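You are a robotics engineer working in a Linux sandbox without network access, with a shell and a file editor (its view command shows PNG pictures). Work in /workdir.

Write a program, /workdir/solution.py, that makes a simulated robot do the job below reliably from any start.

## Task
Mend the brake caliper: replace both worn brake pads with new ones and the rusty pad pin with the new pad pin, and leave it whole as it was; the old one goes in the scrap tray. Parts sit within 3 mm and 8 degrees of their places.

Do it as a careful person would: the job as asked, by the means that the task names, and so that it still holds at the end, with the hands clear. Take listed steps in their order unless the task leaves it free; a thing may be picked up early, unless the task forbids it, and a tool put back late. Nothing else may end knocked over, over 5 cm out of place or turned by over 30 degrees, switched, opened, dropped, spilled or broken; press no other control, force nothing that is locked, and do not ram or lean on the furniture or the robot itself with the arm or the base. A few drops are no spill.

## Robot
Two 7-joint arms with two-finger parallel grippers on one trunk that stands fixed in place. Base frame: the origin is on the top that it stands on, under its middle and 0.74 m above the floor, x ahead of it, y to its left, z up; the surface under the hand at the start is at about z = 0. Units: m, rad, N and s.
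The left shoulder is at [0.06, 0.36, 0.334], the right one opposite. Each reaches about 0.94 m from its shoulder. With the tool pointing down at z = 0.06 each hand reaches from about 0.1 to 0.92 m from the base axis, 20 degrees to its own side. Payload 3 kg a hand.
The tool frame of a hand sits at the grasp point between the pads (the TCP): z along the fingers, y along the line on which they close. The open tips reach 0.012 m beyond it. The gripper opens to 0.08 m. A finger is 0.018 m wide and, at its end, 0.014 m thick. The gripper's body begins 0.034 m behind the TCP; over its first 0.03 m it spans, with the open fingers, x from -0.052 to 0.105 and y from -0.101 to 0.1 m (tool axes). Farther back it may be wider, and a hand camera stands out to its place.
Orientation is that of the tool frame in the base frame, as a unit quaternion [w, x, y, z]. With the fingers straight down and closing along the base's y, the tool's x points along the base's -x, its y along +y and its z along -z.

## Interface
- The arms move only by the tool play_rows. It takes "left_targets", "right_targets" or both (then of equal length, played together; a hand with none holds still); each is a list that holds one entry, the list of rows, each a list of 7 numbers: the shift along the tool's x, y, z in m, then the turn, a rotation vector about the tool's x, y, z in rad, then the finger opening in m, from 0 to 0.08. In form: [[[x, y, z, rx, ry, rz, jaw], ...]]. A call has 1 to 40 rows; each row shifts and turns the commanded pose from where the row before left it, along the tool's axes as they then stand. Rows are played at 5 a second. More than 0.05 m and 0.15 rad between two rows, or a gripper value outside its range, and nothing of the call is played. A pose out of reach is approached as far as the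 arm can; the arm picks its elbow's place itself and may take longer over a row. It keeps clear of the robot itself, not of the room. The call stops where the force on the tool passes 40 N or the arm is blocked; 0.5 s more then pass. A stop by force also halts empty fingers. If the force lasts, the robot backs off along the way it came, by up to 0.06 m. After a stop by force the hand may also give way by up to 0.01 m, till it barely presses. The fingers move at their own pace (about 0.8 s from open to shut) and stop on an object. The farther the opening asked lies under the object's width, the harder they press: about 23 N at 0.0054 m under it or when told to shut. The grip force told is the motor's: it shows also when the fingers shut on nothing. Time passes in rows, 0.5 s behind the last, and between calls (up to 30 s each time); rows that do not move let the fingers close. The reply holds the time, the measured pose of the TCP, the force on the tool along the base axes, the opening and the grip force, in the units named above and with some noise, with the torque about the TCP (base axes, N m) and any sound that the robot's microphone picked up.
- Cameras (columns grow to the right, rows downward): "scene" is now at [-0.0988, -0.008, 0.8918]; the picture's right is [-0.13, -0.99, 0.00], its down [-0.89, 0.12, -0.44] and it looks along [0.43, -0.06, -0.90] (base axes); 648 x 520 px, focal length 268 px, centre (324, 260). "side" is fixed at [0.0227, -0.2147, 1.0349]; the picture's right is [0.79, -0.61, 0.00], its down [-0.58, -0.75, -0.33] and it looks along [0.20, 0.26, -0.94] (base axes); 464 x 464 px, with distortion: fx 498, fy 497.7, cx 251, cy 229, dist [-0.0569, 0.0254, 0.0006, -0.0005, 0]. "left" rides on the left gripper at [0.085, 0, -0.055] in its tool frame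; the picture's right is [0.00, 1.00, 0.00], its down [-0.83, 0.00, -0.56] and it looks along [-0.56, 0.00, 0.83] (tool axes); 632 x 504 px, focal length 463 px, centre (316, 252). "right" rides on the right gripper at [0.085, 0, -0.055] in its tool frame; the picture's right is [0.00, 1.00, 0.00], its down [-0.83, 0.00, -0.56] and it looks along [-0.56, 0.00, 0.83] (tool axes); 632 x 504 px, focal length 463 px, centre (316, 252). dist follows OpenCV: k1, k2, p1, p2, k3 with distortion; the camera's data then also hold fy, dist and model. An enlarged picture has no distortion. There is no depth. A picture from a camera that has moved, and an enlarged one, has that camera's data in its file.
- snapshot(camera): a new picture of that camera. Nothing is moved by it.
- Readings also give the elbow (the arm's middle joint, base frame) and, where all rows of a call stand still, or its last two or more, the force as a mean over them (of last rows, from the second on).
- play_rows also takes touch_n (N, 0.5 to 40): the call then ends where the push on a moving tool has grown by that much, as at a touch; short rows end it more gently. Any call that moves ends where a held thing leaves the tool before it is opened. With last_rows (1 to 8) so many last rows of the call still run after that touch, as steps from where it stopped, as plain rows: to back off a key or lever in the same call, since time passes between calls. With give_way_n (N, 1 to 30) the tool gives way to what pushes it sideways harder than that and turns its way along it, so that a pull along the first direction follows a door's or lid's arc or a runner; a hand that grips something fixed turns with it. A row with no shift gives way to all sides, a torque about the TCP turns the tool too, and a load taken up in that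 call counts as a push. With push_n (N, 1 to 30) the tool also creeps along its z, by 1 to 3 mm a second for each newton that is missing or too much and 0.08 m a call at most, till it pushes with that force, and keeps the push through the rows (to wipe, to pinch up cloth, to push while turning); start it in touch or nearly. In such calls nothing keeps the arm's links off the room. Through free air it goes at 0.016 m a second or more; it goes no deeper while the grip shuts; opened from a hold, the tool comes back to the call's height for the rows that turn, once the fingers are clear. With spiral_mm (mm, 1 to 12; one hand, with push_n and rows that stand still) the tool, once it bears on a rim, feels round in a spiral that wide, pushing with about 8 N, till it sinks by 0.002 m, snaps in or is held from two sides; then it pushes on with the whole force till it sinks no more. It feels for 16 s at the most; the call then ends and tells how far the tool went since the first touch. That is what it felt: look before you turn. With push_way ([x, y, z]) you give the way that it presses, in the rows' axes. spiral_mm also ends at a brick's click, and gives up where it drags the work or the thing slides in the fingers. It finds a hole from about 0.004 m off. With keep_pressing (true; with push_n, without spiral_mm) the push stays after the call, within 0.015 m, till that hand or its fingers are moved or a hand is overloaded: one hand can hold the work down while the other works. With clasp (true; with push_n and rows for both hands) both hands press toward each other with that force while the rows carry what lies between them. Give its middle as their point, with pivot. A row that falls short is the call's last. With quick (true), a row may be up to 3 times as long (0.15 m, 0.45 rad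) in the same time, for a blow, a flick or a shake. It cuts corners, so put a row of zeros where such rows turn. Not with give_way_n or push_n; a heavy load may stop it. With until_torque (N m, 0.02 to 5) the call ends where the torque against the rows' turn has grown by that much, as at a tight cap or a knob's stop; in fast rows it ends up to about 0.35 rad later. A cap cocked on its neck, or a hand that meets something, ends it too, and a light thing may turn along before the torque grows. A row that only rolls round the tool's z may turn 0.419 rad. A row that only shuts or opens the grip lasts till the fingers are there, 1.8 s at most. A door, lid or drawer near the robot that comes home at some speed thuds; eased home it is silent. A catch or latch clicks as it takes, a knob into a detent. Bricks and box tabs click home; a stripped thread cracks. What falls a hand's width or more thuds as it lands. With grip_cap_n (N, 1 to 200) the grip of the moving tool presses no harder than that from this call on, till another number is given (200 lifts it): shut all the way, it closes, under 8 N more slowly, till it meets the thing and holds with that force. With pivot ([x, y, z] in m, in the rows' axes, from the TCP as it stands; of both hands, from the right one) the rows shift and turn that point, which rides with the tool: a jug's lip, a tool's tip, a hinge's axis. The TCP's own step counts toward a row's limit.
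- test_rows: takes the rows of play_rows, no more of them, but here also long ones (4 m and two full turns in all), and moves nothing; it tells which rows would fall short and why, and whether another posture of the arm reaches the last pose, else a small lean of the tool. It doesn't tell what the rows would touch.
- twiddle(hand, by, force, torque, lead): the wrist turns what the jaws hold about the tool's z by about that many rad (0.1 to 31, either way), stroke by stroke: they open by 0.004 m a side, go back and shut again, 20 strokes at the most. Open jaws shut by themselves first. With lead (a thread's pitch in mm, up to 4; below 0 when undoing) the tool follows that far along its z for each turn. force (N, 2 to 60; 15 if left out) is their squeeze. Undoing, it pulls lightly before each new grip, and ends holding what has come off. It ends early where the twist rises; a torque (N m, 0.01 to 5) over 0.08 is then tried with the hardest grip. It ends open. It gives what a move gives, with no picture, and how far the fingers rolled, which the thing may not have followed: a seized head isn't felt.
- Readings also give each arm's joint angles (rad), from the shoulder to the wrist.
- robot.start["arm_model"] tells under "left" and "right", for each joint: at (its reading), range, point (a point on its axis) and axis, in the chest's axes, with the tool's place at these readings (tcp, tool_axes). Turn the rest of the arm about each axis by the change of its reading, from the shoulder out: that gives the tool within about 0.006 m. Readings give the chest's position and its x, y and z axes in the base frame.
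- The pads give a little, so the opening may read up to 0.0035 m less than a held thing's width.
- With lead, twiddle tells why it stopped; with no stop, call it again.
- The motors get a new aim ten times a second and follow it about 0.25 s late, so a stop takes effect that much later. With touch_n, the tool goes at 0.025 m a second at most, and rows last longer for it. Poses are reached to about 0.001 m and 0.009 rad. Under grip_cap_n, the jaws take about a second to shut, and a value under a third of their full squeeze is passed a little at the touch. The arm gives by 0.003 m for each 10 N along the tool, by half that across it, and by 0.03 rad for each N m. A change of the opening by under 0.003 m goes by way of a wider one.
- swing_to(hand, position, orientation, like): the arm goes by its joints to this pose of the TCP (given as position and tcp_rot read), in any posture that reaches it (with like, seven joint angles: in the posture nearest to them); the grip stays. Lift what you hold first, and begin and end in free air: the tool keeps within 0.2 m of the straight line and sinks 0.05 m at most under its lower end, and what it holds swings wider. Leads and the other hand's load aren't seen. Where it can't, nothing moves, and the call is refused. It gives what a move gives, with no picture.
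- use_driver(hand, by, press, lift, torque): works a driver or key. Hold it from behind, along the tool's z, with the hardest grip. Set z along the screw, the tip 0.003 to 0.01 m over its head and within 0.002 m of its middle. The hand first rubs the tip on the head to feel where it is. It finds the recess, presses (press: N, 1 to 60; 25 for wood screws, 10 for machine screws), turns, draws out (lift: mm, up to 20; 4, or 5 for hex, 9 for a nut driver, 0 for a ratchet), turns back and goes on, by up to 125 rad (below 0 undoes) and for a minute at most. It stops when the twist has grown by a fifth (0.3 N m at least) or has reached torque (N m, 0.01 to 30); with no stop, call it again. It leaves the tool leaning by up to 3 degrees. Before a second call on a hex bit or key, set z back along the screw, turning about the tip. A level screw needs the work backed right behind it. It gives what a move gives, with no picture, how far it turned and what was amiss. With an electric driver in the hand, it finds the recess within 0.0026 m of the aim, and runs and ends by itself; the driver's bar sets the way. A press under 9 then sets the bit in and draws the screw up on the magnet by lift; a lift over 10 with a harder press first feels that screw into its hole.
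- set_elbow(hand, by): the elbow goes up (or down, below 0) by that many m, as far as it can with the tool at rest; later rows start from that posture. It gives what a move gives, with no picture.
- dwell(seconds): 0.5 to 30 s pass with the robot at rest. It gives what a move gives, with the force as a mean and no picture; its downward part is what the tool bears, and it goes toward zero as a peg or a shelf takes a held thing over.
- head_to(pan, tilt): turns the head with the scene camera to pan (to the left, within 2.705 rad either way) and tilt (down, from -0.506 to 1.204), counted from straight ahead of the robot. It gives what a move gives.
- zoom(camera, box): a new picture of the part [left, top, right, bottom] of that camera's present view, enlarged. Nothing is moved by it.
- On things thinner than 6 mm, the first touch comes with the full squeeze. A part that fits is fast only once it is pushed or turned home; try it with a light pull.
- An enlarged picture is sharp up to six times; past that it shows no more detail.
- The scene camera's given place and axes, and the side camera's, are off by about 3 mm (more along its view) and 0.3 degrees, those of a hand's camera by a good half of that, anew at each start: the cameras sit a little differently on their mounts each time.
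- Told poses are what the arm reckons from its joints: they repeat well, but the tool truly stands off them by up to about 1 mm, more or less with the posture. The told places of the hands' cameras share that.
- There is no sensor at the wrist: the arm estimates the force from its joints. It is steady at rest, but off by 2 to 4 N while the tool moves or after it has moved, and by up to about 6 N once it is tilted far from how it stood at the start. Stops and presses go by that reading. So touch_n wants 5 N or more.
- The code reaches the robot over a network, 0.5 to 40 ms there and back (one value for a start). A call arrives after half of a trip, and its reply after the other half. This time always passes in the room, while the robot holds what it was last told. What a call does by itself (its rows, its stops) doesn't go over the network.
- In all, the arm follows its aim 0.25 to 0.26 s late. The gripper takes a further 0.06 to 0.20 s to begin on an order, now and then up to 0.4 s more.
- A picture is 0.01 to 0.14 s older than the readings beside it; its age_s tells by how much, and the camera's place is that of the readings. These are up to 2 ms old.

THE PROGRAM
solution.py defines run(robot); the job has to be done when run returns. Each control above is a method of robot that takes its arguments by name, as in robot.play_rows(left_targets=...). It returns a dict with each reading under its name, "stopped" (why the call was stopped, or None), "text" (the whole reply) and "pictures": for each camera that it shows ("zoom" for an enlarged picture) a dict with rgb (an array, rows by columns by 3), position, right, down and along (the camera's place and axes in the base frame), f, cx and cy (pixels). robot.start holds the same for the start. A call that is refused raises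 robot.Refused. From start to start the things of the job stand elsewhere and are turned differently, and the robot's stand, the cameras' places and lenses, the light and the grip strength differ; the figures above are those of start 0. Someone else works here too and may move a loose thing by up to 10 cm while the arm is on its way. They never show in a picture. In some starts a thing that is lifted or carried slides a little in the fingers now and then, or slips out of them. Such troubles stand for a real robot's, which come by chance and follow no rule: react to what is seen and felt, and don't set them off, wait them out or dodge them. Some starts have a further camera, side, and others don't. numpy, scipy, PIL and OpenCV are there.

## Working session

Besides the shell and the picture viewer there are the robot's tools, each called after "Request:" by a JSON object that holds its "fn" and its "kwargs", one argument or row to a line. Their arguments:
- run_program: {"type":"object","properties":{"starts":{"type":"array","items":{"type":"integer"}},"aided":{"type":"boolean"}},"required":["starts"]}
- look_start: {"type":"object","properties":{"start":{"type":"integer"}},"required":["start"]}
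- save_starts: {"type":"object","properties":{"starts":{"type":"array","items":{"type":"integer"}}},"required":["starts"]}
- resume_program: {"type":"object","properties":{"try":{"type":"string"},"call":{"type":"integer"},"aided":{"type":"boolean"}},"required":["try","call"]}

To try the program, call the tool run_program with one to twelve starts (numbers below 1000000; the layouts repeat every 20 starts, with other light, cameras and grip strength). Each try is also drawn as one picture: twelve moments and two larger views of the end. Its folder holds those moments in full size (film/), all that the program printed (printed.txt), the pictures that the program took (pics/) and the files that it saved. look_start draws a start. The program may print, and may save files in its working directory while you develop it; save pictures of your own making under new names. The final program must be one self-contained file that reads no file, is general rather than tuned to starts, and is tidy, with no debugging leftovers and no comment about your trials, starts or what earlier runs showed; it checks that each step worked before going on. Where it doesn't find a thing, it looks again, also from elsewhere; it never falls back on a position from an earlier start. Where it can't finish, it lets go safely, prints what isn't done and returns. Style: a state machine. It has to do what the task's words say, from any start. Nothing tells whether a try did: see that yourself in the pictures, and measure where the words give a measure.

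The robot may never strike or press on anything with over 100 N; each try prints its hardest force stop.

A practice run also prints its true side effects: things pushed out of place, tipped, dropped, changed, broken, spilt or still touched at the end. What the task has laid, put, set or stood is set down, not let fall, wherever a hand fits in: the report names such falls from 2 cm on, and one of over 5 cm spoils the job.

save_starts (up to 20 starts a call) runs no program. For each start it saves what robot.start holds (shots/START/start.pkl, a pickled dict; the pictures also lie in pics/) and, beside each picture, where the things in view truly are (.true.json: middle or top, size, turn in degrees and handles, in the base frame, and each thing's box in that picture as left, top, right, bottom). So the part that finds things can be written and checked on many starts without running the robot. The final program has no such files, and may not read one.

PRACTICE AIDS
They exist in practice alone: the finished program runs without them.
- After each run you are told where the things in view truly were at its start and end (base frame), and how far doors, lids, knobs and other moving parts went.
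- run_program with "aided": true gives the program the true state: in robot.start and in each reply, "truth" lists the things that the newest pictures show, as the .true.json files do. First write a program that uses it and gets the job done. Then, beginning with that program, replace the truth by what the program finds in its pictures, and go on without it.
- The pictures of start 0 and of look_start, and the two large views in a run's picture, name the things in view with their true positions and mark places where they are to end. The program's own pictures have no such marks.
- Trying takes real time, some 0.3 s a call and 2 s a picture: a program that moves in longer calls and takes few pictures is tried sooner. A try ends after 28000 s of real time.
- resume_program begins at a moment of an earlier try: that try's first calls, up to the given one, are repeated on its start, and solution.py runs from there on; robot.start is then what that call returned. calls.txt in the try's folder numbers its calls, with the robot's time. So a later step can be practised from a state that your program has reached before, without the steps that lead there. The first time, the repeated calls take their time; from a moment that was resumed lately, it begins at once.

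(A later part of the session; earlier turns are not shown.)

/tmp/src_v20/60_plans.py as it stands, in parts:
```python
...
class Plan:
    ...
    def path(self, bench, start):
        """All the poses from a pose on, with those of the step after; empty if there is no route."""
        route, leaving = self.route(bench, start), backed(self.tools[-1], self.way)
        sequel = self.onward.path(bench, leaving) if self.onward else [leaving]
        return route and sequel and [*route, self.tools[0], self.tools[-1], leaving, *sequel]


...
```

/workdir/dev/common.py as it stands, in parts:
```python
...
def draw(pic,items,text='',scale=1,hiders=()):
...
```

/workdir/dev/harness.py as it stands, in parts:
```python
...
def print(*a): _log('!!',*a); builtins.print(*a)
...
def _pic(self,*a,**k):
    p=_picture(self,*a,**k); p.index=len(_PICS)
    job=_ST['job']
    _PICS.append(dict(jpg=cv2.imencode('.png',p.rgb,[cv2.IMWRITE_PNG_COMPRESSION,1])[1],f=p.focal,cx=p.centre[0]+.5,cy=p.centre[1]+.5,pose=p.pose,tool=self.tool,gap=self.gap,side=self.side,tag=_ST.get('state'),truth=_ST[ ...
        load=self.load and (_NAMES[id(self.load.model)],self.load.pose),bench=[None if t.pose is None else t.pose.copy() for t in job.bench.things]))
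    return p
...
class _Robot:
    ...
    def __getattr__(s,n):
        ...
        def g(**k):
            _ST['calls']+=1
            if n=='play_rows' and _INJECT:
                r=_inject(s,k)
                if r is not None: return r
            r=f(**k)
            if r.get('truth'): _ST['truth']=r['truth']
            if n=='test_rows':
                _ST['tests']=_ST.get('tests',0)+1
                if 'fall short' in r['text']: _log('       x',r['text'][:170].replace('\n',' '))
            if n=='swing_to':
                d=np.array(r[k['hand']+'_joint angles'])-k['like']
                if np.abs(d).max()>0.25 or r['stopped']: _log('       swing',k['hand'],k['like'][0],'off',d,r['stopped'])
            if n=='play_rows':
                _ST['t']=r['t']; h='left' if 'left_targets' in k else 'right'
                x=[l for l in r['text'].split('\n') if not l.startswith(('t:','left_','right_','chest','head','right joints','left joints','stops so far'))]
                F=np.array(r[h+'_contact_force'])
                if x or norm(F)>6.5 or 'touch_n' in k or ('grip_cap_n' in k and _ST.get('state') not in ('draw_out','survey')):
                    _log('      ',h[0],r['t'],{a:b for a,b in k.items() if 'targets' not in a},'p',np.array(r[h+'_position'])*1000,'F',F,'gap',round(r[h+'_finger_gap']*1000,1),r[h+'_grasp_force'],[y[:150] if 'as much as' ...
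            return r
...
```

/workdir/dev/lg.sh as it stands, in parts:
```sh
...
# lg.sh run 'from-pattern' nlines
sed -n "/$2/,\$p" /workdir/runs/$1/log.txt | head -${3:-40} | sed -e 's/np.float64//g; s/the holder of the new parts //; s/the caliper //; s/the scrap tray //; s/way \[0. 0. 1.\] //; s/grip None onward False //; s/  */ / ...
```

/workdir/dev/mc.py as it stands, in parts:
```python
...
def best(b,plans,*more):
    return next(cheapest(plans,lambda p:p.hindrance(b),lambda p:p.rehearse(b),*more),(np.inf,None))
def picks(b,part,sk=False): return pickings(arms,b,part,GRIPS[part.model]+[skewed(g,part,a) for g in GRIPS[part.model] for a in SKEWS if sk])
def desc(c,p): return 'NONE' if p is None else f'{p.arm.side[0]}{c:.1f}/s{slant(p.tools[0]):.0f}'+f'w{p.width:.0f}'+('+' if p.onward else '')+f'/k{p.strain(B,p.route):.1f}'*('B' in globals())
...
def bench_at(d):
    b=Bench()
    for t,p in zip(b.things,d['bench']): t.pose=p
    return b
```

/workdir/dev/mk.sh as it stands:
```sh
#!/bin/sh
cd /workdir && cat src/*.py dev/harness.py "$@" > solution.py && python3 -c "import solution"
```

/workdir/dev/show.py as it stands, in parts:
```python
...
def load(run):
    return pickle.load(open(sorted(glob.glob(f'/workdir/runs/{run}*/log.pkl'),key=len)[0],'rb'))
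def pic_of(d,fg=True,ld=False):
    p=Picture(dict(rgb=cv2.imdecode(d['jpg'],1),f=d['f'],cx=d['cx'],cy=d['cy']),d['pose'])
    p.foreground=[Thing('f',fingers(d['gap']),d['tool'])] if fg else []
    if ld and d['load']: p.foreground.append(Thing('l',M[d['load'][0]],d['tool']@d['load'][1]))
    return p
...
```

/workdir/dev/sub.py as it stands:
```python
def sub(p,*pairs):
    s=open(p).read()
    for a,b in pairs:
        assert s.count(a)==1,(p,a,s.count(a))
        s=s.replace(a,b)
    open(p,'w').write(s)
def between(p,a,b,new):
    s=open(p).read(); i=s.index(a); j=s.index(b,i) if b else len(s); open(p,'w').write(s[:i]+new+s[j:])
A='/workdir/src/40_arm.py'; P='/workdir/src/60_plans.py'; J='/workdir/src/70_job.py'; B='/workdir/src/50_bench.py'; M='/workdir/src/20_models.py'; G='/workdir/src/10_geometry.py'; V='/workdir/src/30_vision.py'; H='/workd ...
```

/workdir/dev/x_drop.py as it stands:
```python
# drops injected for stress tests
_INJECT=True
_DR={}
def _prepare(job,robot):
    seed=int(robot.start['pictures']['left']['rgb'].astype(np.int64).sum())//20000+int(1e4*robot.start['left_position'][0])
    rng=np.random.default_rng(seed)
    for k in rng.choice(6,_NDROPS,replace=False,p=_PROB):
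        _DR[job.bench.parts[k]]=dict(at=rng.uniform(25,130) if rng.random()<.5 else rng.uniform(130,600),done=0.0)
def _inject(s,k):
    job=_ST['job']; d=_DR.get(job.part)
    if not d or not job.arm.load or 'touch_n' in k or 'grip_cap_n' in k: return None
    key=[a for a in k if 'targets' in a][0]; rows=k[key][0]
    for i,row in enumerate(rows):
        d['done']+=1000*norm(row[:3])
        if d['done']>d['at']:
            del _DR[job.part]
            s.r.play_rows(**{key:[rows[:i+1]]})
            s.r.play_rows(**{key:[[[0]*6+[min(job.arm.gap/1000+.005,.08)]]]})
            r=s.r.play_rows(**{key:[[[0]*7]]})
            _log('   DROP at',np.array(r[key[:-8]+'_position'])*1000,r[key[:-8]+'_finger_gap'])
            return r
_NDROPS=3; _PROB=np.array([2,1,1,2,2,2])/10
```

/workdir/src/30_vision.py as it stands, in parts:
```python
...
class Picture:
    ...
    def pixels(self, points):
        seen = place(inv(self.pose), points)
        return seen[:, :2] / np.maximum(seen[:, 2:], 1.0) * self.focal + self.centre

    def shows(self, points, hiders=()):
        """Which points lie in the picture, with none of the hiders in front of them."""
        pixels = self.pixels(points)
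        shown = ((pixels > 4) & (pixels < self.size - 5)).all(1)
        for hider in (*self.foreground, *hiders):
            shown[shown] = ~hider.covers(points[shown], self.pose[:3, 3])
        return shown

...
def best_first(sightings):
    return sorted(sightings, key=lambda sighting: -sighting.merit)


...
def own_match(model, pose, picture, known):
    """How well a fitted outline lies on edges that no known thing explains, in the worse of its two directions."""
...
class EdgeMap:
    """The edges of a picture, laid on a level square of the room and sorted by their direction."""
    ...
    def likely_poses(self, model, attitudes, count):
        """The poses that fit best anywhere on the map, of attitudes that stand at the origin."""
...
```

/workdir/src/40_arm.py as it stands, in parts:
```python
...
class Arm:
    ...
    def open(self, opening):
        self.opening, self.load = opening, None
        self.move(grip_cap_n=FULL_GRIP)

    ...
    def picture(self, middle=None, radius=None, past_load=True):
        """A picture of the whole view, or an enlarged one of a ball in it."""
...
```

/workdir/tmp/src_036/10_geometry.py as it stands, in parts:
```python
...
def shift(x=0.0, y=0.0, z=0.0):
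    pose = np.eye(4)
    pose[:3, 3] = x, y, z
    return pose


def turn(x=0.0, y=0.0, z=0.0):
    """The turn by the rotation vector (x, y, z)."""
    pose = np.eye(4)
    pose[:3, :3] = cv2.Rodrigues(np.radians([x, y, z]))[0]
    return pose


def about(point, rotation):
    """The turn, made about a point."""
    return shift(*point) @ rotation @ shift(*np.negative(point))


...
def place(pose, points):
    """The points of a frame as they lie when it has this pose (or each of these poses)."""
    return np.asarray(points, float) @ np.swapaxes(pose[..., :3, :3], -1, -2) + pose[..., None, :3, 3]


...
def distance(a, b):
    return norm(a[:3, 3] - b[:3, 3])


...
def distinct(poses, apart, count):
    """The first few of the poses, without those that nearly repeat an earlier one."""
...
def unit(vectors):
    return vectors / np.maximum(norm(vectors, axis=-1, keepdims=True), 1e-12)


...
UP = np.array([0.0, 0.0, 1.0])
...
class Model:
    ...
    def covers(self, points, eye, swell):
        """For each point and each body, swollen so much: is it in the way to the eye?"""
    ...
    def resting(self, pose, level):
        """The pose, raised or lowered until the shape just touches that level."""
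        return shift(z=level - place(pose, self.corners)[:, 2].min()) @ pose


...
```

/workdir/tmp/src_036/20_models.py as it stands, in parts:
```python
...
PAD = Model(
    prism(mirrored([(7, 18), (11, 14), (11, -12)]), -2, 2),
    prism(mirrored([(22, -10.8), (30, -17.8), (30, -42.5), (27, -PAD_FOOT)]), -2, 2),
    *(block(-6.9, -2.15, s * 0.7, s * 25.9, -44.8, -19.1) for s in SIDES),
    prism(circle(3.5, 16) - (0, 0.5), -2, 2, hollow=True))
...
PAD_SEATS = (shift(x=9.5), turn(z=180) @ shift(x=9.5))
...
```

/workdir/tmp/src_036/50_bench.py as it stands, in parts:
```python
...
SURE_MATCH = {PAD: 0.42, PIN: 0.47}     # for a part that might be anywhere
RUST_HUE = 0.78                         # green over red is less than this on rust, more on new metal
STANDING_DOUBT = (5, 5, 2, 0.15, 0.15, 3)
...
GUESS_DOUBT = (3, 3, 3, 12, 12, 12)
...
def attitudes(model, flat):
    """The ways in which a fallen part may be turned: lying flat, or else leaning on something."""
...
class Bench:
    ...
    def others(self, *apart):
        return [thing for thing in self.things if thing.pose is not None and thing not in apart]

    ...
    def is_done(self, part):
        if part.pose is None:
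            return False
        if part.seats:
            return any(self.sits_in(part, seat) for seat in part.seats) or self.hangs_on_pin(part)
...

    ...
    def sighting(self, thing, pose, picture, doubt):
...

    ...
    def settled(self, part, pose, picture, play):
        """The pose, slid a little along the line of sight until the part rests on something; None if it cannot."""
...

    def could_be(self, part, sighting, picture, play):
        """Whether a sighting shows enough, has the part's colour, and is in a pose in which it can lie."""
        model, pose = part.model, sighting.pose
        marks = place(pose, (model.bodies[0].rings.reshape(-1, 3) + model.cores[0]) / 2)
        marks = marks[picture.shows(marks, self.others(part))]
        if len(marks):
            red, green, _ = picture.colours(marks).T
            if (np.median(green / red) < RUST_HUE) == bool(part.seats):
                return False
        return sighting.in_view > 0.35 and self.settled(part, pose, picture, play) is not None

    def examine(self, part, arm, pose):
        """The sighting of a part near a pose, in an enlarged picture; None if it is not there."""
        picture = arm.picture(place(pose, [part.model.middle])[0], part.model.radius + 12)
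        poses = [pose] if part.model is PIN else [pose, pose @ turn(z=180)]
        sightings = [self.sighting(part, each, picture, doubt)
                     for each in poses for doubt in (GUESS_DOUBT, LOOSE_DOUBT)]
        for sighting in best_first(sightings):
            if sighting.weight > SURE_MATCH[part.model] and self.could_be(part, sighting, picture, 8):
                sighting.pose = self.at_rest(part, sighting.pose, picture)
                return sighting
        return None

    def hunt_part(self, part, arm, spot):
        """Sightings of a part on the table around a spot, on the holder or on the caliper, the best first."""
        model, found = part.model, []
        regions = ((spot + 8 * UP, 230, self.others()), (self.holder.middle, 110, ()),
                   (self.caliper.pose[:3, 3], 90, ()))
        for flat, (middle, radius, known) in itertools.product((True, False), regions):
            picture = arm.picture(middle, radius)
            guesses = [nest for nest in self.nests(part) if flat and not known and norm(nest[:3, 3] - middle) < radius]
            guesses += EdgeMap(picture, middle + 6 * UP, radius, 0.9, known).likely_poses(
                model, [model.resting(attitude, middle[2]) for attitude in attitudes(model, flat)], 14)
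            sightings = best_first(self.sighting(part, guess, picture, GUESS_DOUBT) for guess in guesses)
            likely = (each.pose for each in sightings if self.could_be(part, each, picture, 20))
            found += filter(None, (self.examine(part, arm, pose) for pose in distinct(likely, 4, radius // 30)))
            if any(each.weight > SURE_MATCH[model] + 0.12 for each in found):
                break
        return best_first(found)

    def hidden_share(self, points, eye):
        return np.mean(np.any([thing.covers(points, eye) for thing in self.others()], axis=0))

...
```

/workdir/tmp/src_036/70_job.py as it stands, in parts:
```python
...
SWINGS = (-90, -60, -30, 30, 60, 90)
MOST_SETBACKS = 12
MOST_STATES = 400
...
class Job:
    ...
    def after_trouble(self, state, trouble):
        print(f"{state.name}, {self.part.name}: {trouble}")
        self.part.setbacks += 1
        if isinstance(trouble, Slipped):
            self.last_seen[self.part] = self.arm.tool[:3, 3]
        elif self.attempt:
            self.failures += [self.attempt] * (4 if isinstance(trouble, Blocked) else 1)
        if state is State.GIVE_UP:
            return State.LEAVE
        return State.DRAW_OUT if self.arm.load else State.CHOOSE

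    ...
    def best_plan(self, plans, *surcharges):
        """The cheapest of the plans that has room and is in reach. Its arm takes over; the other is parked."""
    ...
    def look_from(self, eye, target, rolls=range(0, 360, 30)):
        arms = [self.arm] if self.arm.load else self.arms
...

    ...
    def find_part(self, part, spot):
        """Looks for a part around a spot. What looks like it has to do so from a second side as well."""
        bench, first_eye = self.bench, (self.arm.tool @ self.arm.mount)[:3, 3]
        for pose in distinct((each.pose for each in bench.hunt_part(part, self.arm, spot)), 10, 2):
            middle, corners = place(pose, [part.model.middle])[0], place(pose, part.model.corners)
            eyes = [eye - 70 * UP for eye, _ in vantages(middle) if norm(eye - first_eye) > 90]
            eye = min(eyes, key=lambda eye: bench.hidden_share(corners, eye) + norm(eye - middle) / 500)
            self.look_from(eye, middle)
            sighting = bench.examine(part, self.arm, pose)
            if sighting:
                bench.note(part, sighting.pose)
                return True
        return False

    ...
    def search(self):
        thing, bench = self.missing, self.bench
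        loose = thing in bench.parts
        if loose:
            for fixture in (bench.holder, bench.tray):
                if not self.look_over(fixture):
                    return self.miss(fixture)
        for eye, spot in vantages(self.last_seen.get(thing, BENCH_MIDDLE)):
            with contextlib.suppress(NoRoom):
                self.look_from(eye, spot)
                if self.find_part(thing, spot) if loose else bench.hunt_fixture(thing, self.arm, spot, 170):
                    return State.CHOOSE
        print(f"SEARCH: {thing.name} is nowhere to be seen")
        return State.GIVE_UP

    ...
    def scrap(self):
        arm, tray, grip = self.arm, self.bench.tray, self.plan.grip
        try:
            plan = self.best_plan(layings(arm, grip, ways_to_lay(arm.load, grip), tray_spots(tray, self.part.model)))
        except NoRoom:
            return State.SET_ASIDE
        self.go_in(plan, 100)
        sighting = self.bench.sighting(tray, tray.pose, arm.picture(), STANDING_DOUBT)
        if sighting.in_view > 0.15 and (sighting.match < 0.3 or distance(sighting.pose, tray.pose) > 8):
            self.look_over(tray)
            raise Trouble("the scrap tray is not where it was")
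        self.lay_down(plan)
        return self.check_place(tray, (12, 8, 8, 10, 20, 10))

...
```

View /workdir/dev/out.png

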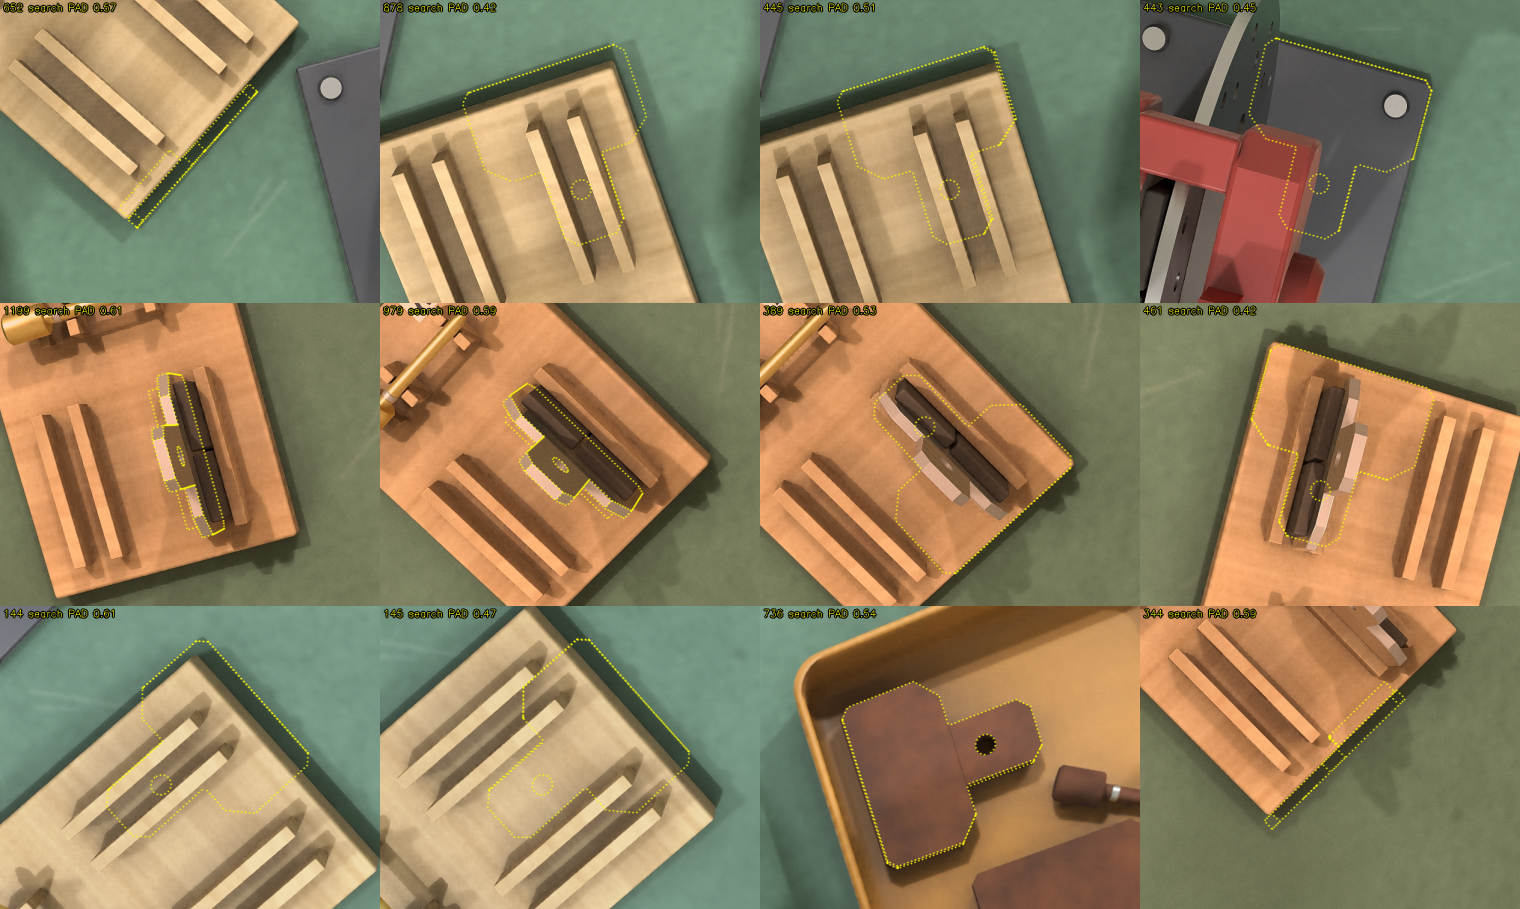

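```bash
cd /workdir/dev && python3 - <<'E'
from sub import *
sub(B,("RUST_HUE = 0.78                         #","LEAST_OWN_MATCH = 0.27\nRUST_HUE = 0.75                         #"),
('''        """Whether a sighting shows enough, has the part's colour, and is in a pose in which it can lie."""
        model, pose = part.model, sighting.pose
        marks = place(pose, (model.bodies[0].rings.reshape(-1, 3) + model.cores[0]) / 2)
        marks = marks[picture.shows(marks, self.others(part))]
''','''        """Whether a sighting has the part's colour, has edges of its own, and is in a pose in which it can lie."""
        model, pose = part.model, sighting.pose
        marks = place(pose, (model.bodies[0].rings.reshape(-1, 3) + model.cores[0]) / 2)
        marks = marks[picture.shows(marks, self.others(*self.parts))]
'''),
('''        return sighting.in_view > 0.35 and self.settled(part, pose, picture, play) is not None
''','''        return (sighting.in_view > 0.35 and own_match(model, pose, picture, self.others(part)) > least
                and self.settled(part, pose, picture, play) is not None)
'''),
("def could_be(self, part, sighting, picture, play):","def could_be(self, part, sighting, picture, least, play):"),
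("self.could_be(part, sighting, picture, 8):","self.could_be(part, sighting, picture, LEAST_OWN_MATCH, 8):"))
between(B,"    def hunt_part(self","    def hidden_share",'''    def suspects(self, part, picture, middle, radius, known, flat):
        """Poses in a region of a picture that are worth a closer look."""
        model = part.model
        nests = [nest for nest in self.nests(part) if flat and not known and norm(nest[:3, 3] - middle) < radius]
        lying = [model.resting(attitude, middle[2]) for attitude in attitudes(model, flat)]
        wedged = [shift(z=15) @ nest @ about(model.middle, turn(x=angle))
                  for nest in nests[:2] for angle in range(0, 360, 6) if model is PAD]
        edges = EdgeMap(picture, middle + 6 * UP, radius, 0.9, known)
        guesses = nests + edges.likely_poses(model, lying, 14) + edges.likely_poses(model, wedged, 10)
        sightings = best_first(self.sighting(part, guess, picture, GUESS_DOUBT) for guess in guesses)
        likely = (each.pose for each in sightings if self.could_be(part, each, picture, LEAST_OWN_MATCH / 2, 20))
        return distinct(likely, 4, radius // 30)

    def hunt_part(self, part, arm, spot):
        """Sightings of a part on the table around a spot, on the holder or on the caliper, the best first."""
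        found = []
        regions = ((spot + 8 * UP, 230, self.others()), (self.holder.middle, 110, ()),
                   (self.caliper.pose[:3, 3], 90, ()))
        for flat, (middle, radius, known) in itertools.product((True, False), regions):
            poses = self.suspects(part, arm.picture(middle, radius), middle, radius, known, flat)
            found += filter(None, (self.examine(part, arm, pose) for pose in poses))
            if any(each.weight > SURE_MATCH[part.model] + 0.12 for each in found):
                break
        return best_first(found)

''')
sub(H,("pose=p.pose,tool=","white=self.white,pose=p.pose,tool="))
E
cd ..; grep -n "def between" -A6 dev/sub.py; grep -n "def hidden_share" -B3 src/50_bench.py; cat > dev/wedge.py <<'E'
exec(open('/workdir/dev/mc.py').read())
if not os.path.exists('/workdir/dev/wedge.pkl'):
    P,F=load('036_start9'); keep=[]
    for i,d in enumerate(P):
        if d['tag']!='search' or i<60: continue
        b=bench_at(d); p=pic_of(d,0); c=b.caliper.pose[:3,3]; r=252/(d['f']/place(inv(d['pose']),[c])[0,2])
        if abs(r-90)<2 and norm(p.pixels([c])[0]-(316,252))<30 and all(distance(d['pose'],k['pose'])>20 for _,k in keep): keep.append((i,d))
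    pickle.dump(keep,open('/workdir/dev/wedge.pkl','wb'))
keep=pickle.load(open('/workdir/dev/wedge.pkl','rb')); ims=[]
for i,d in keep[:12]:
    b=bench_at(d); p=pic_of(d); p.white=np.array((200,165,146) if d['side']=='left' else (185,192,190)); part=b.parts[3]; part.pose=None
    class A: picture=staticmethod(lambda *a:p)
    t=time.time(); su=b.suspects(part,p,b.caliper.pose[:3,3],90,(),True); ex=best_first(filter(None,(b.examine(part,A,q) for q in su)))
    tr=[1000*np.array(x['centre']) for x in (d['truth'] if isinstance(d['truth'],list) else d['truth']['things']) if x['name']=='new brake pad' and x['centre'][2]>.1]
    print(i,d['pose'][:3,3].round(),len(su),[(round(e.weight,2),place(e.pose,[PAD.middle])[0].round()) for e in ex],tr,f'{time.time()-t:.1f}')
    ims.append(cv2.resize(draw(p,[(PAD,e.pose) for e in ex[:1]],str(i))[50:454,64:568],(380,303),interpolation=cv2.INTER_AREA))
while len(ims)%4: ims.append(ims[0]*0)
cv2.imwrite('/workdir/dev/out.png',np.vstack([np.hstack(ims[k:k+4]) for k in range(0,len(ims),4)]))
E
python3 dev/wedge.py | sed 's/np.float64//g; s/array//g'
```

```text
7:def between(p,a,b,new):
8-    s=open(p).read(); i=s.index(a); j=s.index(b,i) if b else len(s); open(p,'w').write(s[:i]+new+s[j:])
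9-A='/workdir/src/40_arm.py'; P='/workdir/src/60_plans.py'; J='/workdir/src/70_job.py'; B='/workdir/src/50_bench.py'; M='/workdir/src/20_models.py'; G='/workdir/src/10_geometry.py'; V='/workdir/src/30_vision.py'; H='/workdir/dev/harness.py'
207-                break
208-        return best_first(found)
209-
210:    def hidden_share(self, points, eye):
1082 [259.  40. 479.] 1 [((0.68), ([277.,  56., 187.]))] [([277.,  56., 186.])] 1.7
```

View /workdir/dev/out.png

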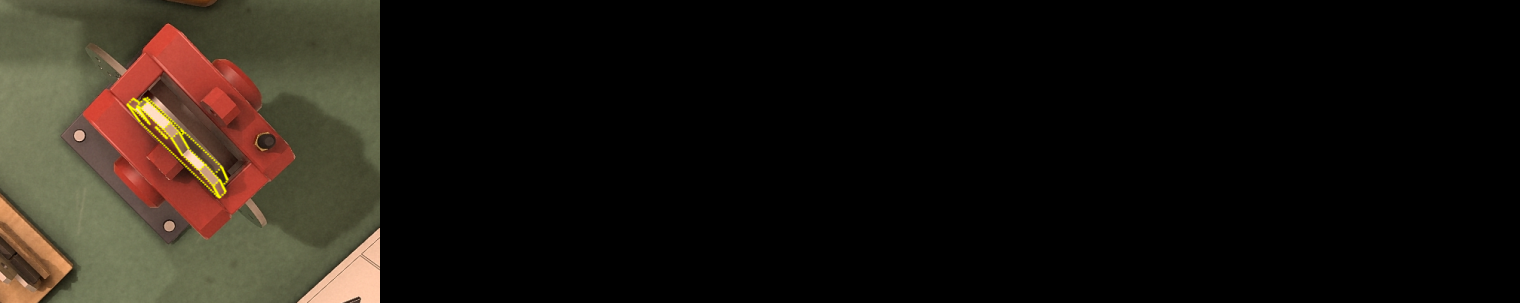

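```bash
cd /workdir && rm dev/wedge.pkl && sed -i 's/abs(r-90)<2 and norm(p.pixels(\[c\])\[0\]-(316,252))<30/abs(r-90)<12 and p.shows([c])[0]/' dev/wedge.py && sed -i 's/\[50:454,64:568\]//' dev/wedge.py && python3 dev/wedge.py | sed 's/np.float64//g; s/array//g'
```

```text
87 [227. -75. 480.] 0 [] [([277.,  56., 186.])] 1.1
106 [378. -74. 479.] 3 [((0.69), ([277.,  57., 185.])), ((0.69), ([277.,  57., 184.]))] [([277.,  56., 186.])] 1.5
192 [ 214. -126.  480.] 1 [] [([277.,  56., 186.])] 1.3
214 [ 363. -126.  480.] 3 [((0.73), ([278.,  55., 188.])), ((0.73), ([278.,  55., 188.]))] [([277.,  56., 186.])] 1.6
236 [212.  23. 480.] 2 [((0.62), ([278.,  56., 187.]))] [([277.,  56., 186.])] 1.9
336 [ 178. -136.  481.] 2 [] [([277.,  56., 186.])] 1.3
354 [ 328. -137.  480.] 2 [((0.67), ([277.,  57., 186.])), ((0.67), ([277.,  57., 186.]))] [([277.,  56., 186.])] 1.5
377 [179.  14. 480.] 2 [((0.64), ([276.,  55., 191.]))] [([277.,  56., 186.])] 1.7
400 [149. -82. 479.] 3 [] [([277.,  56., 186.])] 1.2
487 [ 253. -133.  480.] 2 [((0.69), ([277.,  54., 190.])), ((0.69), ([277.,  54., 190.]))] [([277.,  56., 186.])] 1.4
527 [ 403. -122.  479.] 3 [((0.74), ([277.,  57., 185.])), ((0.74), ([277.,  57., 185.]))] [([277.,  56., 186.])] 1.6
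559 [ 150. -123.  480.] 2 [((0.61), ([277.,  54., 189.])), ((0.58), ([278.,  57., 186.]))] [([277.,  56., 186.])] 1.4
```

View /workdir/dev/out.png

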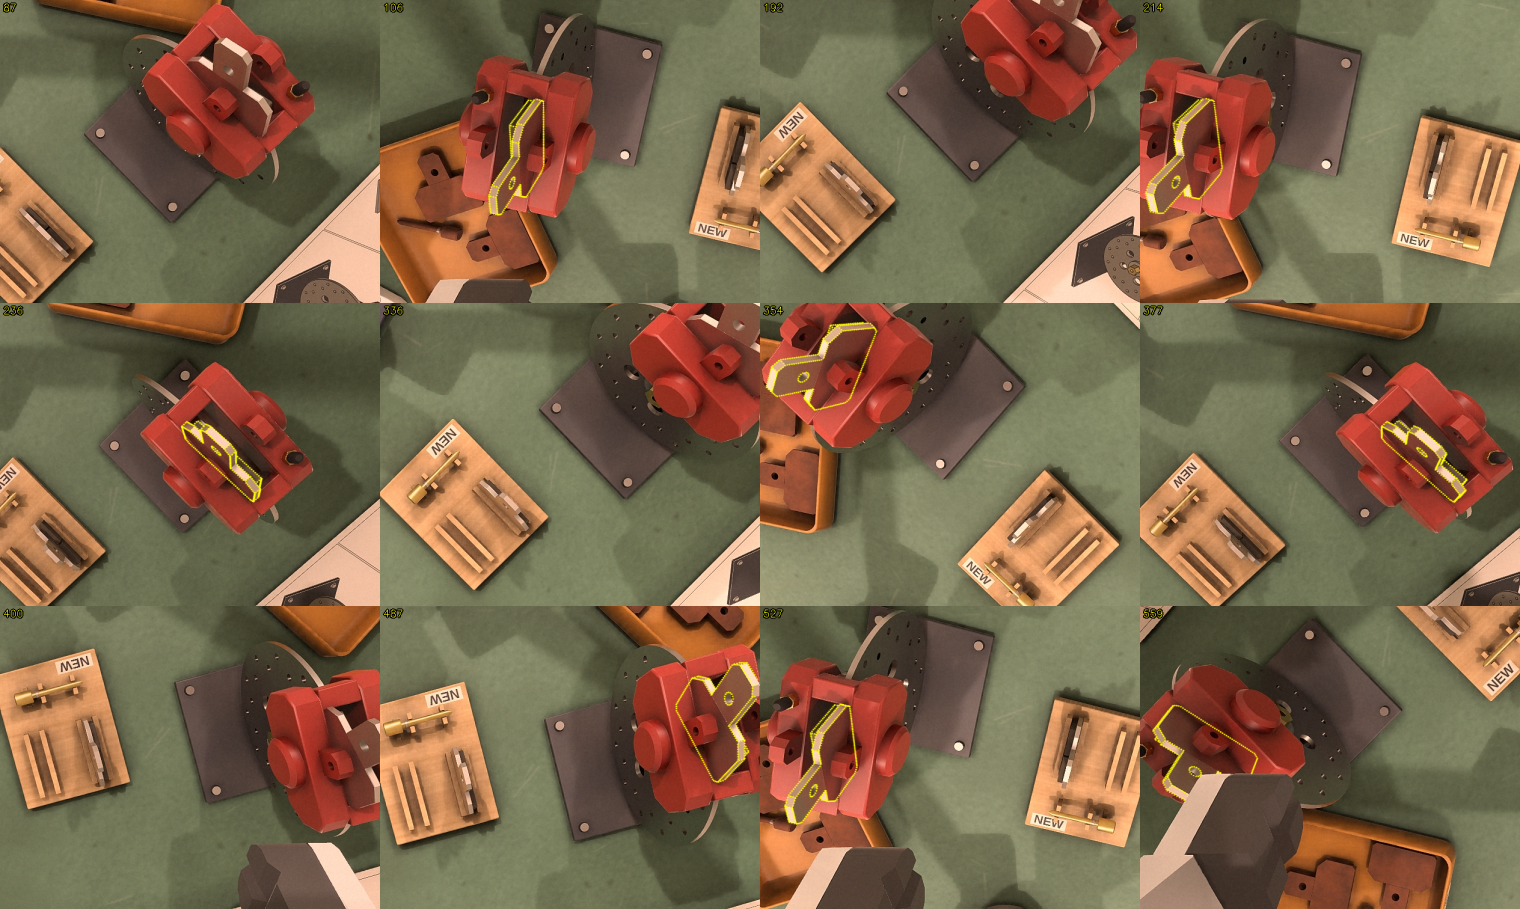

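```bash
cd /workdir/dev && python3 - <<'E'
from sub import *
sub(B,('''    def hidden_share(self, points, eye):
        return np.mean(np.any([thing.covers(points, eye) for thing in self.others()], axis=0))
''','''    def obscurity(self, model, pose, eye):
        """How badly a part in that pose would show from the eye: hidden, far off or, if a pad, edge on."""
        corners, sight = place(pose, model.corners), place(pose, [model.middle])[0] - eye
        hidden = np.any([thing.covers(corners, eye) for thing in self.others()], axis=0).mean()
        edge_on = max(1 - 3 * abs(unit(sight) @ pose[:3, 0]), 0) if model is PAD else 0
        return hidden + norm(sight) / 500 + edge_on
'''))
sub(J,('''            middle, corners = place(pose, [part.model.middle])[0], place(pose, part.model.corners)
''','''            middle = place(pose, [part.model.middle])[0]
'''),
('''            eye = min(eyes, key=lambda eye: bench.hidden_share(corners, eye) + norm(eye - middle) / 500)
            self.look_from(eye, middle)
''','''            self.look_from(min(eyes, key=lambda eye: bench.obscurity(part.model, pose, eye)), middle)
'''),
("        self.part.setbacks += 1\n        plan = self.best_plan(layings","        plan = self.best_plan(layings"),
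("        loose = thing in bench.parts\n","        self.part.setbacks += 1\n        loose = thing in bench.parts\n"),
("MOST_SETBACKS = 12","MOST_SETBACKS = 18"))
sub(H,("            _ST['calls']+=1\n","            _ST['calls']+=1\n            if _ST['calls']>1100: raise RuntimeError('too many calls')\n"))
E
cd ..; cat > dev/wedge2.py <<'E'
exec(open('/workdir/dev/mc.py').read())
keep=pickle.load(open('/workdir/dev/wedge.pkl','rb'))
i,d=keep[1]; B=b=bench_at(d); p=pic_of(d); p.white=np.array((200,165,146)); part=b.parts[3]; part.pose=None
class A: picture=staticmethod(lambda *a:p)
e=best_first(filter(None,(b.examine(part,A,q) for q in b.suspects(part,p,b.caliper.pose[:3,3],90,(),True))))[0]
part.pose=e.pose; print(six(b.caliper.pose,e.pose),b.is_done(part)); t=time.time(); print(desc(*best(b,picks(b,part,True))),time.time()-t)
for a in (-30,-45,-60,-90,180):
    part.pose=b.caliper.pose@PAD_SEATS[0]@shift(z=20)@about(PAD.middle,turn(x=a)); t=time.time(); print(a,desc(*best(b,picks(b,part,True))),time.time()-t)
E
python3 dev/wedge2.py
```

```text
[  6.12 -12.73  15.68  23.35  -0.73   0.89] False
r5.7/s23w22+/k0.0 4.537984371185303
-30 r7.4/s30w22+/k0.0 6.102905988693237
-45 r7.7/s45w22+/k0.0 5.15807843208313
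-60 r9.5/s60w22+/k0.0 6.457218885421753
-90 r15.7/s60w4+/k0.3 2.217137336730957
180 l35.3/s0w60/k0.0 1.326493501663208
```

```bash
cd /workdir && rm -rf runs/036_start1/pics runs/036_start9/pics && dev/mk.sh dev/x_drop.py; python3 dev/unused.py
```

```text
unused ['_', '__init__', '__post_init__', 'approach', 'choose', 'draw_out', 'fit_pad', 'fit_pin', 'give_up', 'grasp', 'inspect', 'leave', 'scrap', 'search', 'survey', 'take_stock']
undefined []
```

Request:
{"fn": "run_program", "kwargs": {
  "starts": [7,8,9,2],
  "aided": true
}}

```text
start 7: the program ran to its end; ended at 1011 s after 763 calls; force stops 0; side effects: none; picture: runs/037_start7/film.png
truly, at the start (base frame, m): new brake pad middle [0.355, -0.262, 0.044], turned -64.0 degrees; new brake pad middle [0.333, -0.217, 0.044], turned -64.0 degrees; new pad pin middle [0.288, -0.268, 0.027], turned 63.0 degrees; worn brake pad middle [0.283, -0.097, 0.168], turned -105.0 degrees; worn brake pad middle [0.287, -0.083, 0.168], turned 75.0 degrees; rusty pad pin middle [0.283, -0.096, 0.181], turned -105.0 degrees; scrap tray top [0.277, 0.069, 0.004], turned -89.0 degrees; brake leaflet middle [0.59, -0.185, 0.133], turned -90.0 degrees; pad holder middle [0.321, -0.25, 0.014], turned -64.0 degrees
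truly, at the end (base frame, m): new brake pad middle [0.287, -0.084, 0.168], turned 75.0 degrees; new brake pad middle [0.228, -0.161, 0.008], turned 81.0 degrees; new pad pin middle [0.289, -0.269, 0.027], turned -155.0 degrees; worn brake pad middle [0.316, 0.044, 0.009], turned 91.0 degrees; worn brake pad middle [0.238, 0.091, 0.009], turned -179.0 degrees; rusty pad pin middle [0.274, 0.096, 0.009], turned -88.0 degrees; scrap tray top [0.277, 0.069, 0.004], turned -89.0 degrees
SCRAP, the rusty pin: it slipped out of the fingers
FIT_PAD, the first new pad: it slipped out of the fingers
FIT_PAD, the first new pad: it caught on its way into the caliper
SET_ASIDE, the first new pad: it has slid in the fingers
SET_ASIDE, the first new pad: something is in the way where it was to lie
FIT_PAD, the first new pad: it caught on its way into the caliper
APPROACH, the first new pad: the left arm was stopped: stopped in row 11 (left hand): the arm was blocked (forearm on something outside); the commanded pose is now the measured one
FIT_PAD, the first new pad: it caught on its way into the caliper
SET_ASIDE, the first new pad: it slipped out of the fingers
FIT_PAD, the first new pad: it caught on its way into the caliper
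FIT_PAD, the first new pad: it slipped out of the fingers
APPROACH, the first new pad: no hand has room for it
SET_ASIDE, the first new pad: no hand has room for it
Not done: the first new pad is not in its seat; the second new pad is not in its seat; the new pin is not in its seat.

start 8: the program ran to its end; ended at 633 s after 681 calls; force stops 0; side effects: brake old pin was dropped, not set down; picture: runs/037_start8/film.png
truly, at the start (base frame, m): new brake pad middle [0.229, -0.105, 0.044], turned -109.0 degrees; new brake pad middle [0.245, -0.058, 0.044], turned -109.0 degrees; new pad pin middle [0.177, -0.063, 0.027], turned 21.0 degrees; worn brake pad middle [0.283, 0.053, 0.168], turned -105.0 degrees; worn brake pad middle [0.287, 0.067, 0.168], turned 75.0 degrees; rusty pad pin middle [0.283, 0.054, 0.181], turned -105.0 degrees; scrap tray top [0.359, 0.227, 0.004], turned -99.0 degrees; brake leaflet middle [0.598, -0.023, 0.133], turned -81.0 degrees
truly, at the end (base frame, m): new brake pad middle [0.283, 0.054, 0.168], turned -105.0 degrees; new brake pad middle [0.287, 0.066, 0.168], turned 75.0 degrees; new pad pin middle [0.236, 0.055, 0.01], turned 44.0 degrees; worn brake pad middle [0.323, 0.257, 0.009], turned -6.0 degrees; worn brake pad middle [0.395, 0.245, 0.009], turned -39.0 degrees; rusty pad pin middle [0.313, 0.18, 0.009], turned 105.0 degrees; scrap tray top [0.359, 0.227, 0.004], turned -99.0 degrees
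solution.py:488: RuntimeWarning: Mean of empty slice.
  return points[shown], pixels, unit(ahead - pixels), shown.mean()
  ret = ret.dtype.type(ret / rcount)
SCRAP, the rusty pin: it slipped out of the fingers
FIT_PIN, the new pin: it slipped out of the fingers
APPROACH, the new pin: no hand has room for it
APPROACH, the new pin: no hand has room for it
SEARCH: the new pin is nowhere to be seen
Not done: the new pin is not in its seat.

start 9: the program ran to its end; ended at 691 s after 582 calls; force stops 0; side effects: none; picture: runs/037_start9/film.png
truly, at the start (base frame, m): new brake pad middle [0.215, -0.123, 0.044], turned -105.0 degrees; new brake pad middle [0.228, -0.075, 0.044], turned -105.0 degrees; new pad pin middle [0.16, -0.084, 0.027], turned 26.0 degrees; worn brake pad middle [0.283, 0.053, 0.168], turned -105.0 degrees; worn brake pad middle [0.287, 0.067, 0.168], turned 75.0 degrees; rusty pad pin middle [0.283, 0.054, 0.181], turned -105.0 degrees; scrap tray top [0.166, 0.194, 0.004], turned -72.0 degrees; brake leaflet middle [0.531, -0.029, 0.133], turned -103.0 degrees
truly, at the end (base frame, m): new brake pad middle [0.283, 0.054, 0.168], turned -105.0 degrees; new brake pad middle [0.286, 0.067, 0.168], turned 75.0 degrees; new pad pin middle [0.283, 0.054, 0.181], turned -6.0 degrees; worn brake pad middle [0.136, 0.158, 0.008], turned 109.0 degrees; worn brake pad middle [0.121, 0.205, 0.009], turned 109.0 degrees; rusty pad pin middle [0.164, 0.193, 0.009], turned 35.0 degrees; scrap tray top [0.166, 0.194, 0.004], turned -72.0 degrees
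solution.py:488: RuntimeWarning: Mean of empty slice.
  return points[shown], pixels, unit(ahead - pixels), shown.mean()
  ret = ret.dtype.type(ret / rcount)
DRAW_OUT, the second worn pad: it slipped out of the fingers
FIT_PAD, the first new pad: it slipped out of the fingers
FIT_PIN, the new pin: it slipped out of the fingers
Done: the new pads and the new pin are in the caliper, the old ones in the scrap tray.

start 2: the program ran to its end; ended at 397 s after 412 calls; force stops 0; side effects: brake old pin was dropped, not set down; picture: runs/037_start2/film.png
truly, at the start (base frame, m): new brake pad middle [0.261, -0.184, 0.044], turned -110.0 degrees; new brake pad middle [0.278, -0.137, 0.044], turned -110.0 degrees; new pad pin middle [0.21, -0.14, 0.027], turned 15.0 degrees; worn brake pad middle [0.283, 0.003, 0.168], turned -105.0 degrees; worn brake pad middle [0.287, 0.017, 0.168], turned 75.0 degrees; rusty pad pin middle [0.283, 0.004, 0.181], turned -105.0 degrees; scrap tray top [0.242, 0.179, 0.004], turned -96.0 degrees; brake leaflet middle [0.49, -0.024, 0.133], turned -85.0 degrees
truly, at the end (base frame, m): new brake pad middle [0.261, -0.184, 0.044], turned -110.0 degrees; new brake pad middle [0.278, -0.137, 0.044], turned -110.0 degrees; new pad pin middle [0.21, -0.14, 0.027], turned 15.0 degrees; worn brake pad middle [0.283, 0.003, 0.168], turned -105.0 degrees; worn brake pad middle [0.287, 0.017, 0.168], turned 75.0 degrees; rusty pad pin middle [0.287, -0.009, 0.011], turned -92.0 degrees; scrap tray top [0.242, 0.179, 0.004], turned -96.0 degrees; brake leaflet middle [0.49, -0.024, 0.133], turned -85.0 degrees; pad holder middle [0.246, -0.151, 0.014], turned -110.0 degrees
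st):
  File "solution.py", line 1982, in run
    try: job.run()
         ~~~~~~~^^
  File "solution.py", line 1516, in run
    state = getattr(self, state.name.lower())()
  File "solution.py", line 1945, in g
    return f(self)
  File "solution.py", line 1719, in search
    if self.find_part(thing, spot) if loose else bench.hunt_fixture(thing, self.arm, spot, 170):
       ~~~~~~~~~~~~~~^^^^^^^^^^^^^
  File "solution.py", line 1922, in g
    n=len(_FITS); t=time.process_time(); r=f(self,*a,**k)
                                           ~^^^^^^^^^^^^^
  File "solution.py", line 1590, in find_part
    for pose in distinct((each.pose for each in bench.hunt_part(part, self.arm, spot)), 10, 2):
                                                ~~~~~~~~~~~~~~~^^^^^^^^^^^^^^^^^^^^^^
  File "solution.py", line 1922, in g
    n=len(_FITS); t=time.process_time(); r=f(self,*a,**k)
                                           ~^^^^^^^^^^^^^
  File "solution.py", line 1159, in hunt_part
    found += filter(None, (self.examine(part, arm, pose) for pose in poses))
  File "solution.py", line 1159, in <genexpr>
    found += filter(None, (self.examine(part, arm, pose) for pose in poses))
                           ~~~~~~~~~~~~^^^^^^^^^^^^^^^^^
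  File "solution.py", line 1134, in examine
    if sighting.weight > SURE_MATCH[part.model] and self.could_be(part, sighting, picture, LEAST_OWN_MATCH, 8):
                                                    ~~~~~~~~~~~~~^^^^^^^^^^^^^^^^^^^^^^^^^^^^^^^^^^^^^^^^^^^^^
  File "solution.py", line 1124, in could_be
    return (sighting.in_view > 0.35 and own_match(model, pose, picture, self.others(part)) > least
                                        ~~~~~~~~~^^^^^^^^^^^^^^^^^^^^^^^^^^^^^^^^^^^^^^^^^
  File "solution.py", line 590, in own_match
    offsets, weights = picture.edges_across(pixels, along, 4)
                       ~~~~~~~~~~~~~~~~~~~~^^^^^^^^^^^^^^^^^^
  File "solution.py", line 505, in edges_across
    strips = [strip(aside) for aside in (-3, -1, 1, 3)]
              ~~~~~^^^^^^^
  File "solution.py", line 502, in strip
    return cv2.remap(self.tones, grid.astype(np.float32), None, cv2.INTER_LINEAR,
           ~~~~~~~~~^^^^^^^^^^^^^^^^^^^^^^^^^^^^^^^^^^^^^^^^^^^^^^^^^^^^^^^^^^^^^
                     borderMode=cv2.BORDER_REPLICATE)
                     ^^^^^^^^^^^^^^^^^^^^^^^^^^^^^^^^
cv2.error: OpenCV(4.12.0) /io/opencv/modules/imgproc/src/imgwarp.cpp:1703: error: (-215:Assertion failed) !_map1.empty() in function 'remap'
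```

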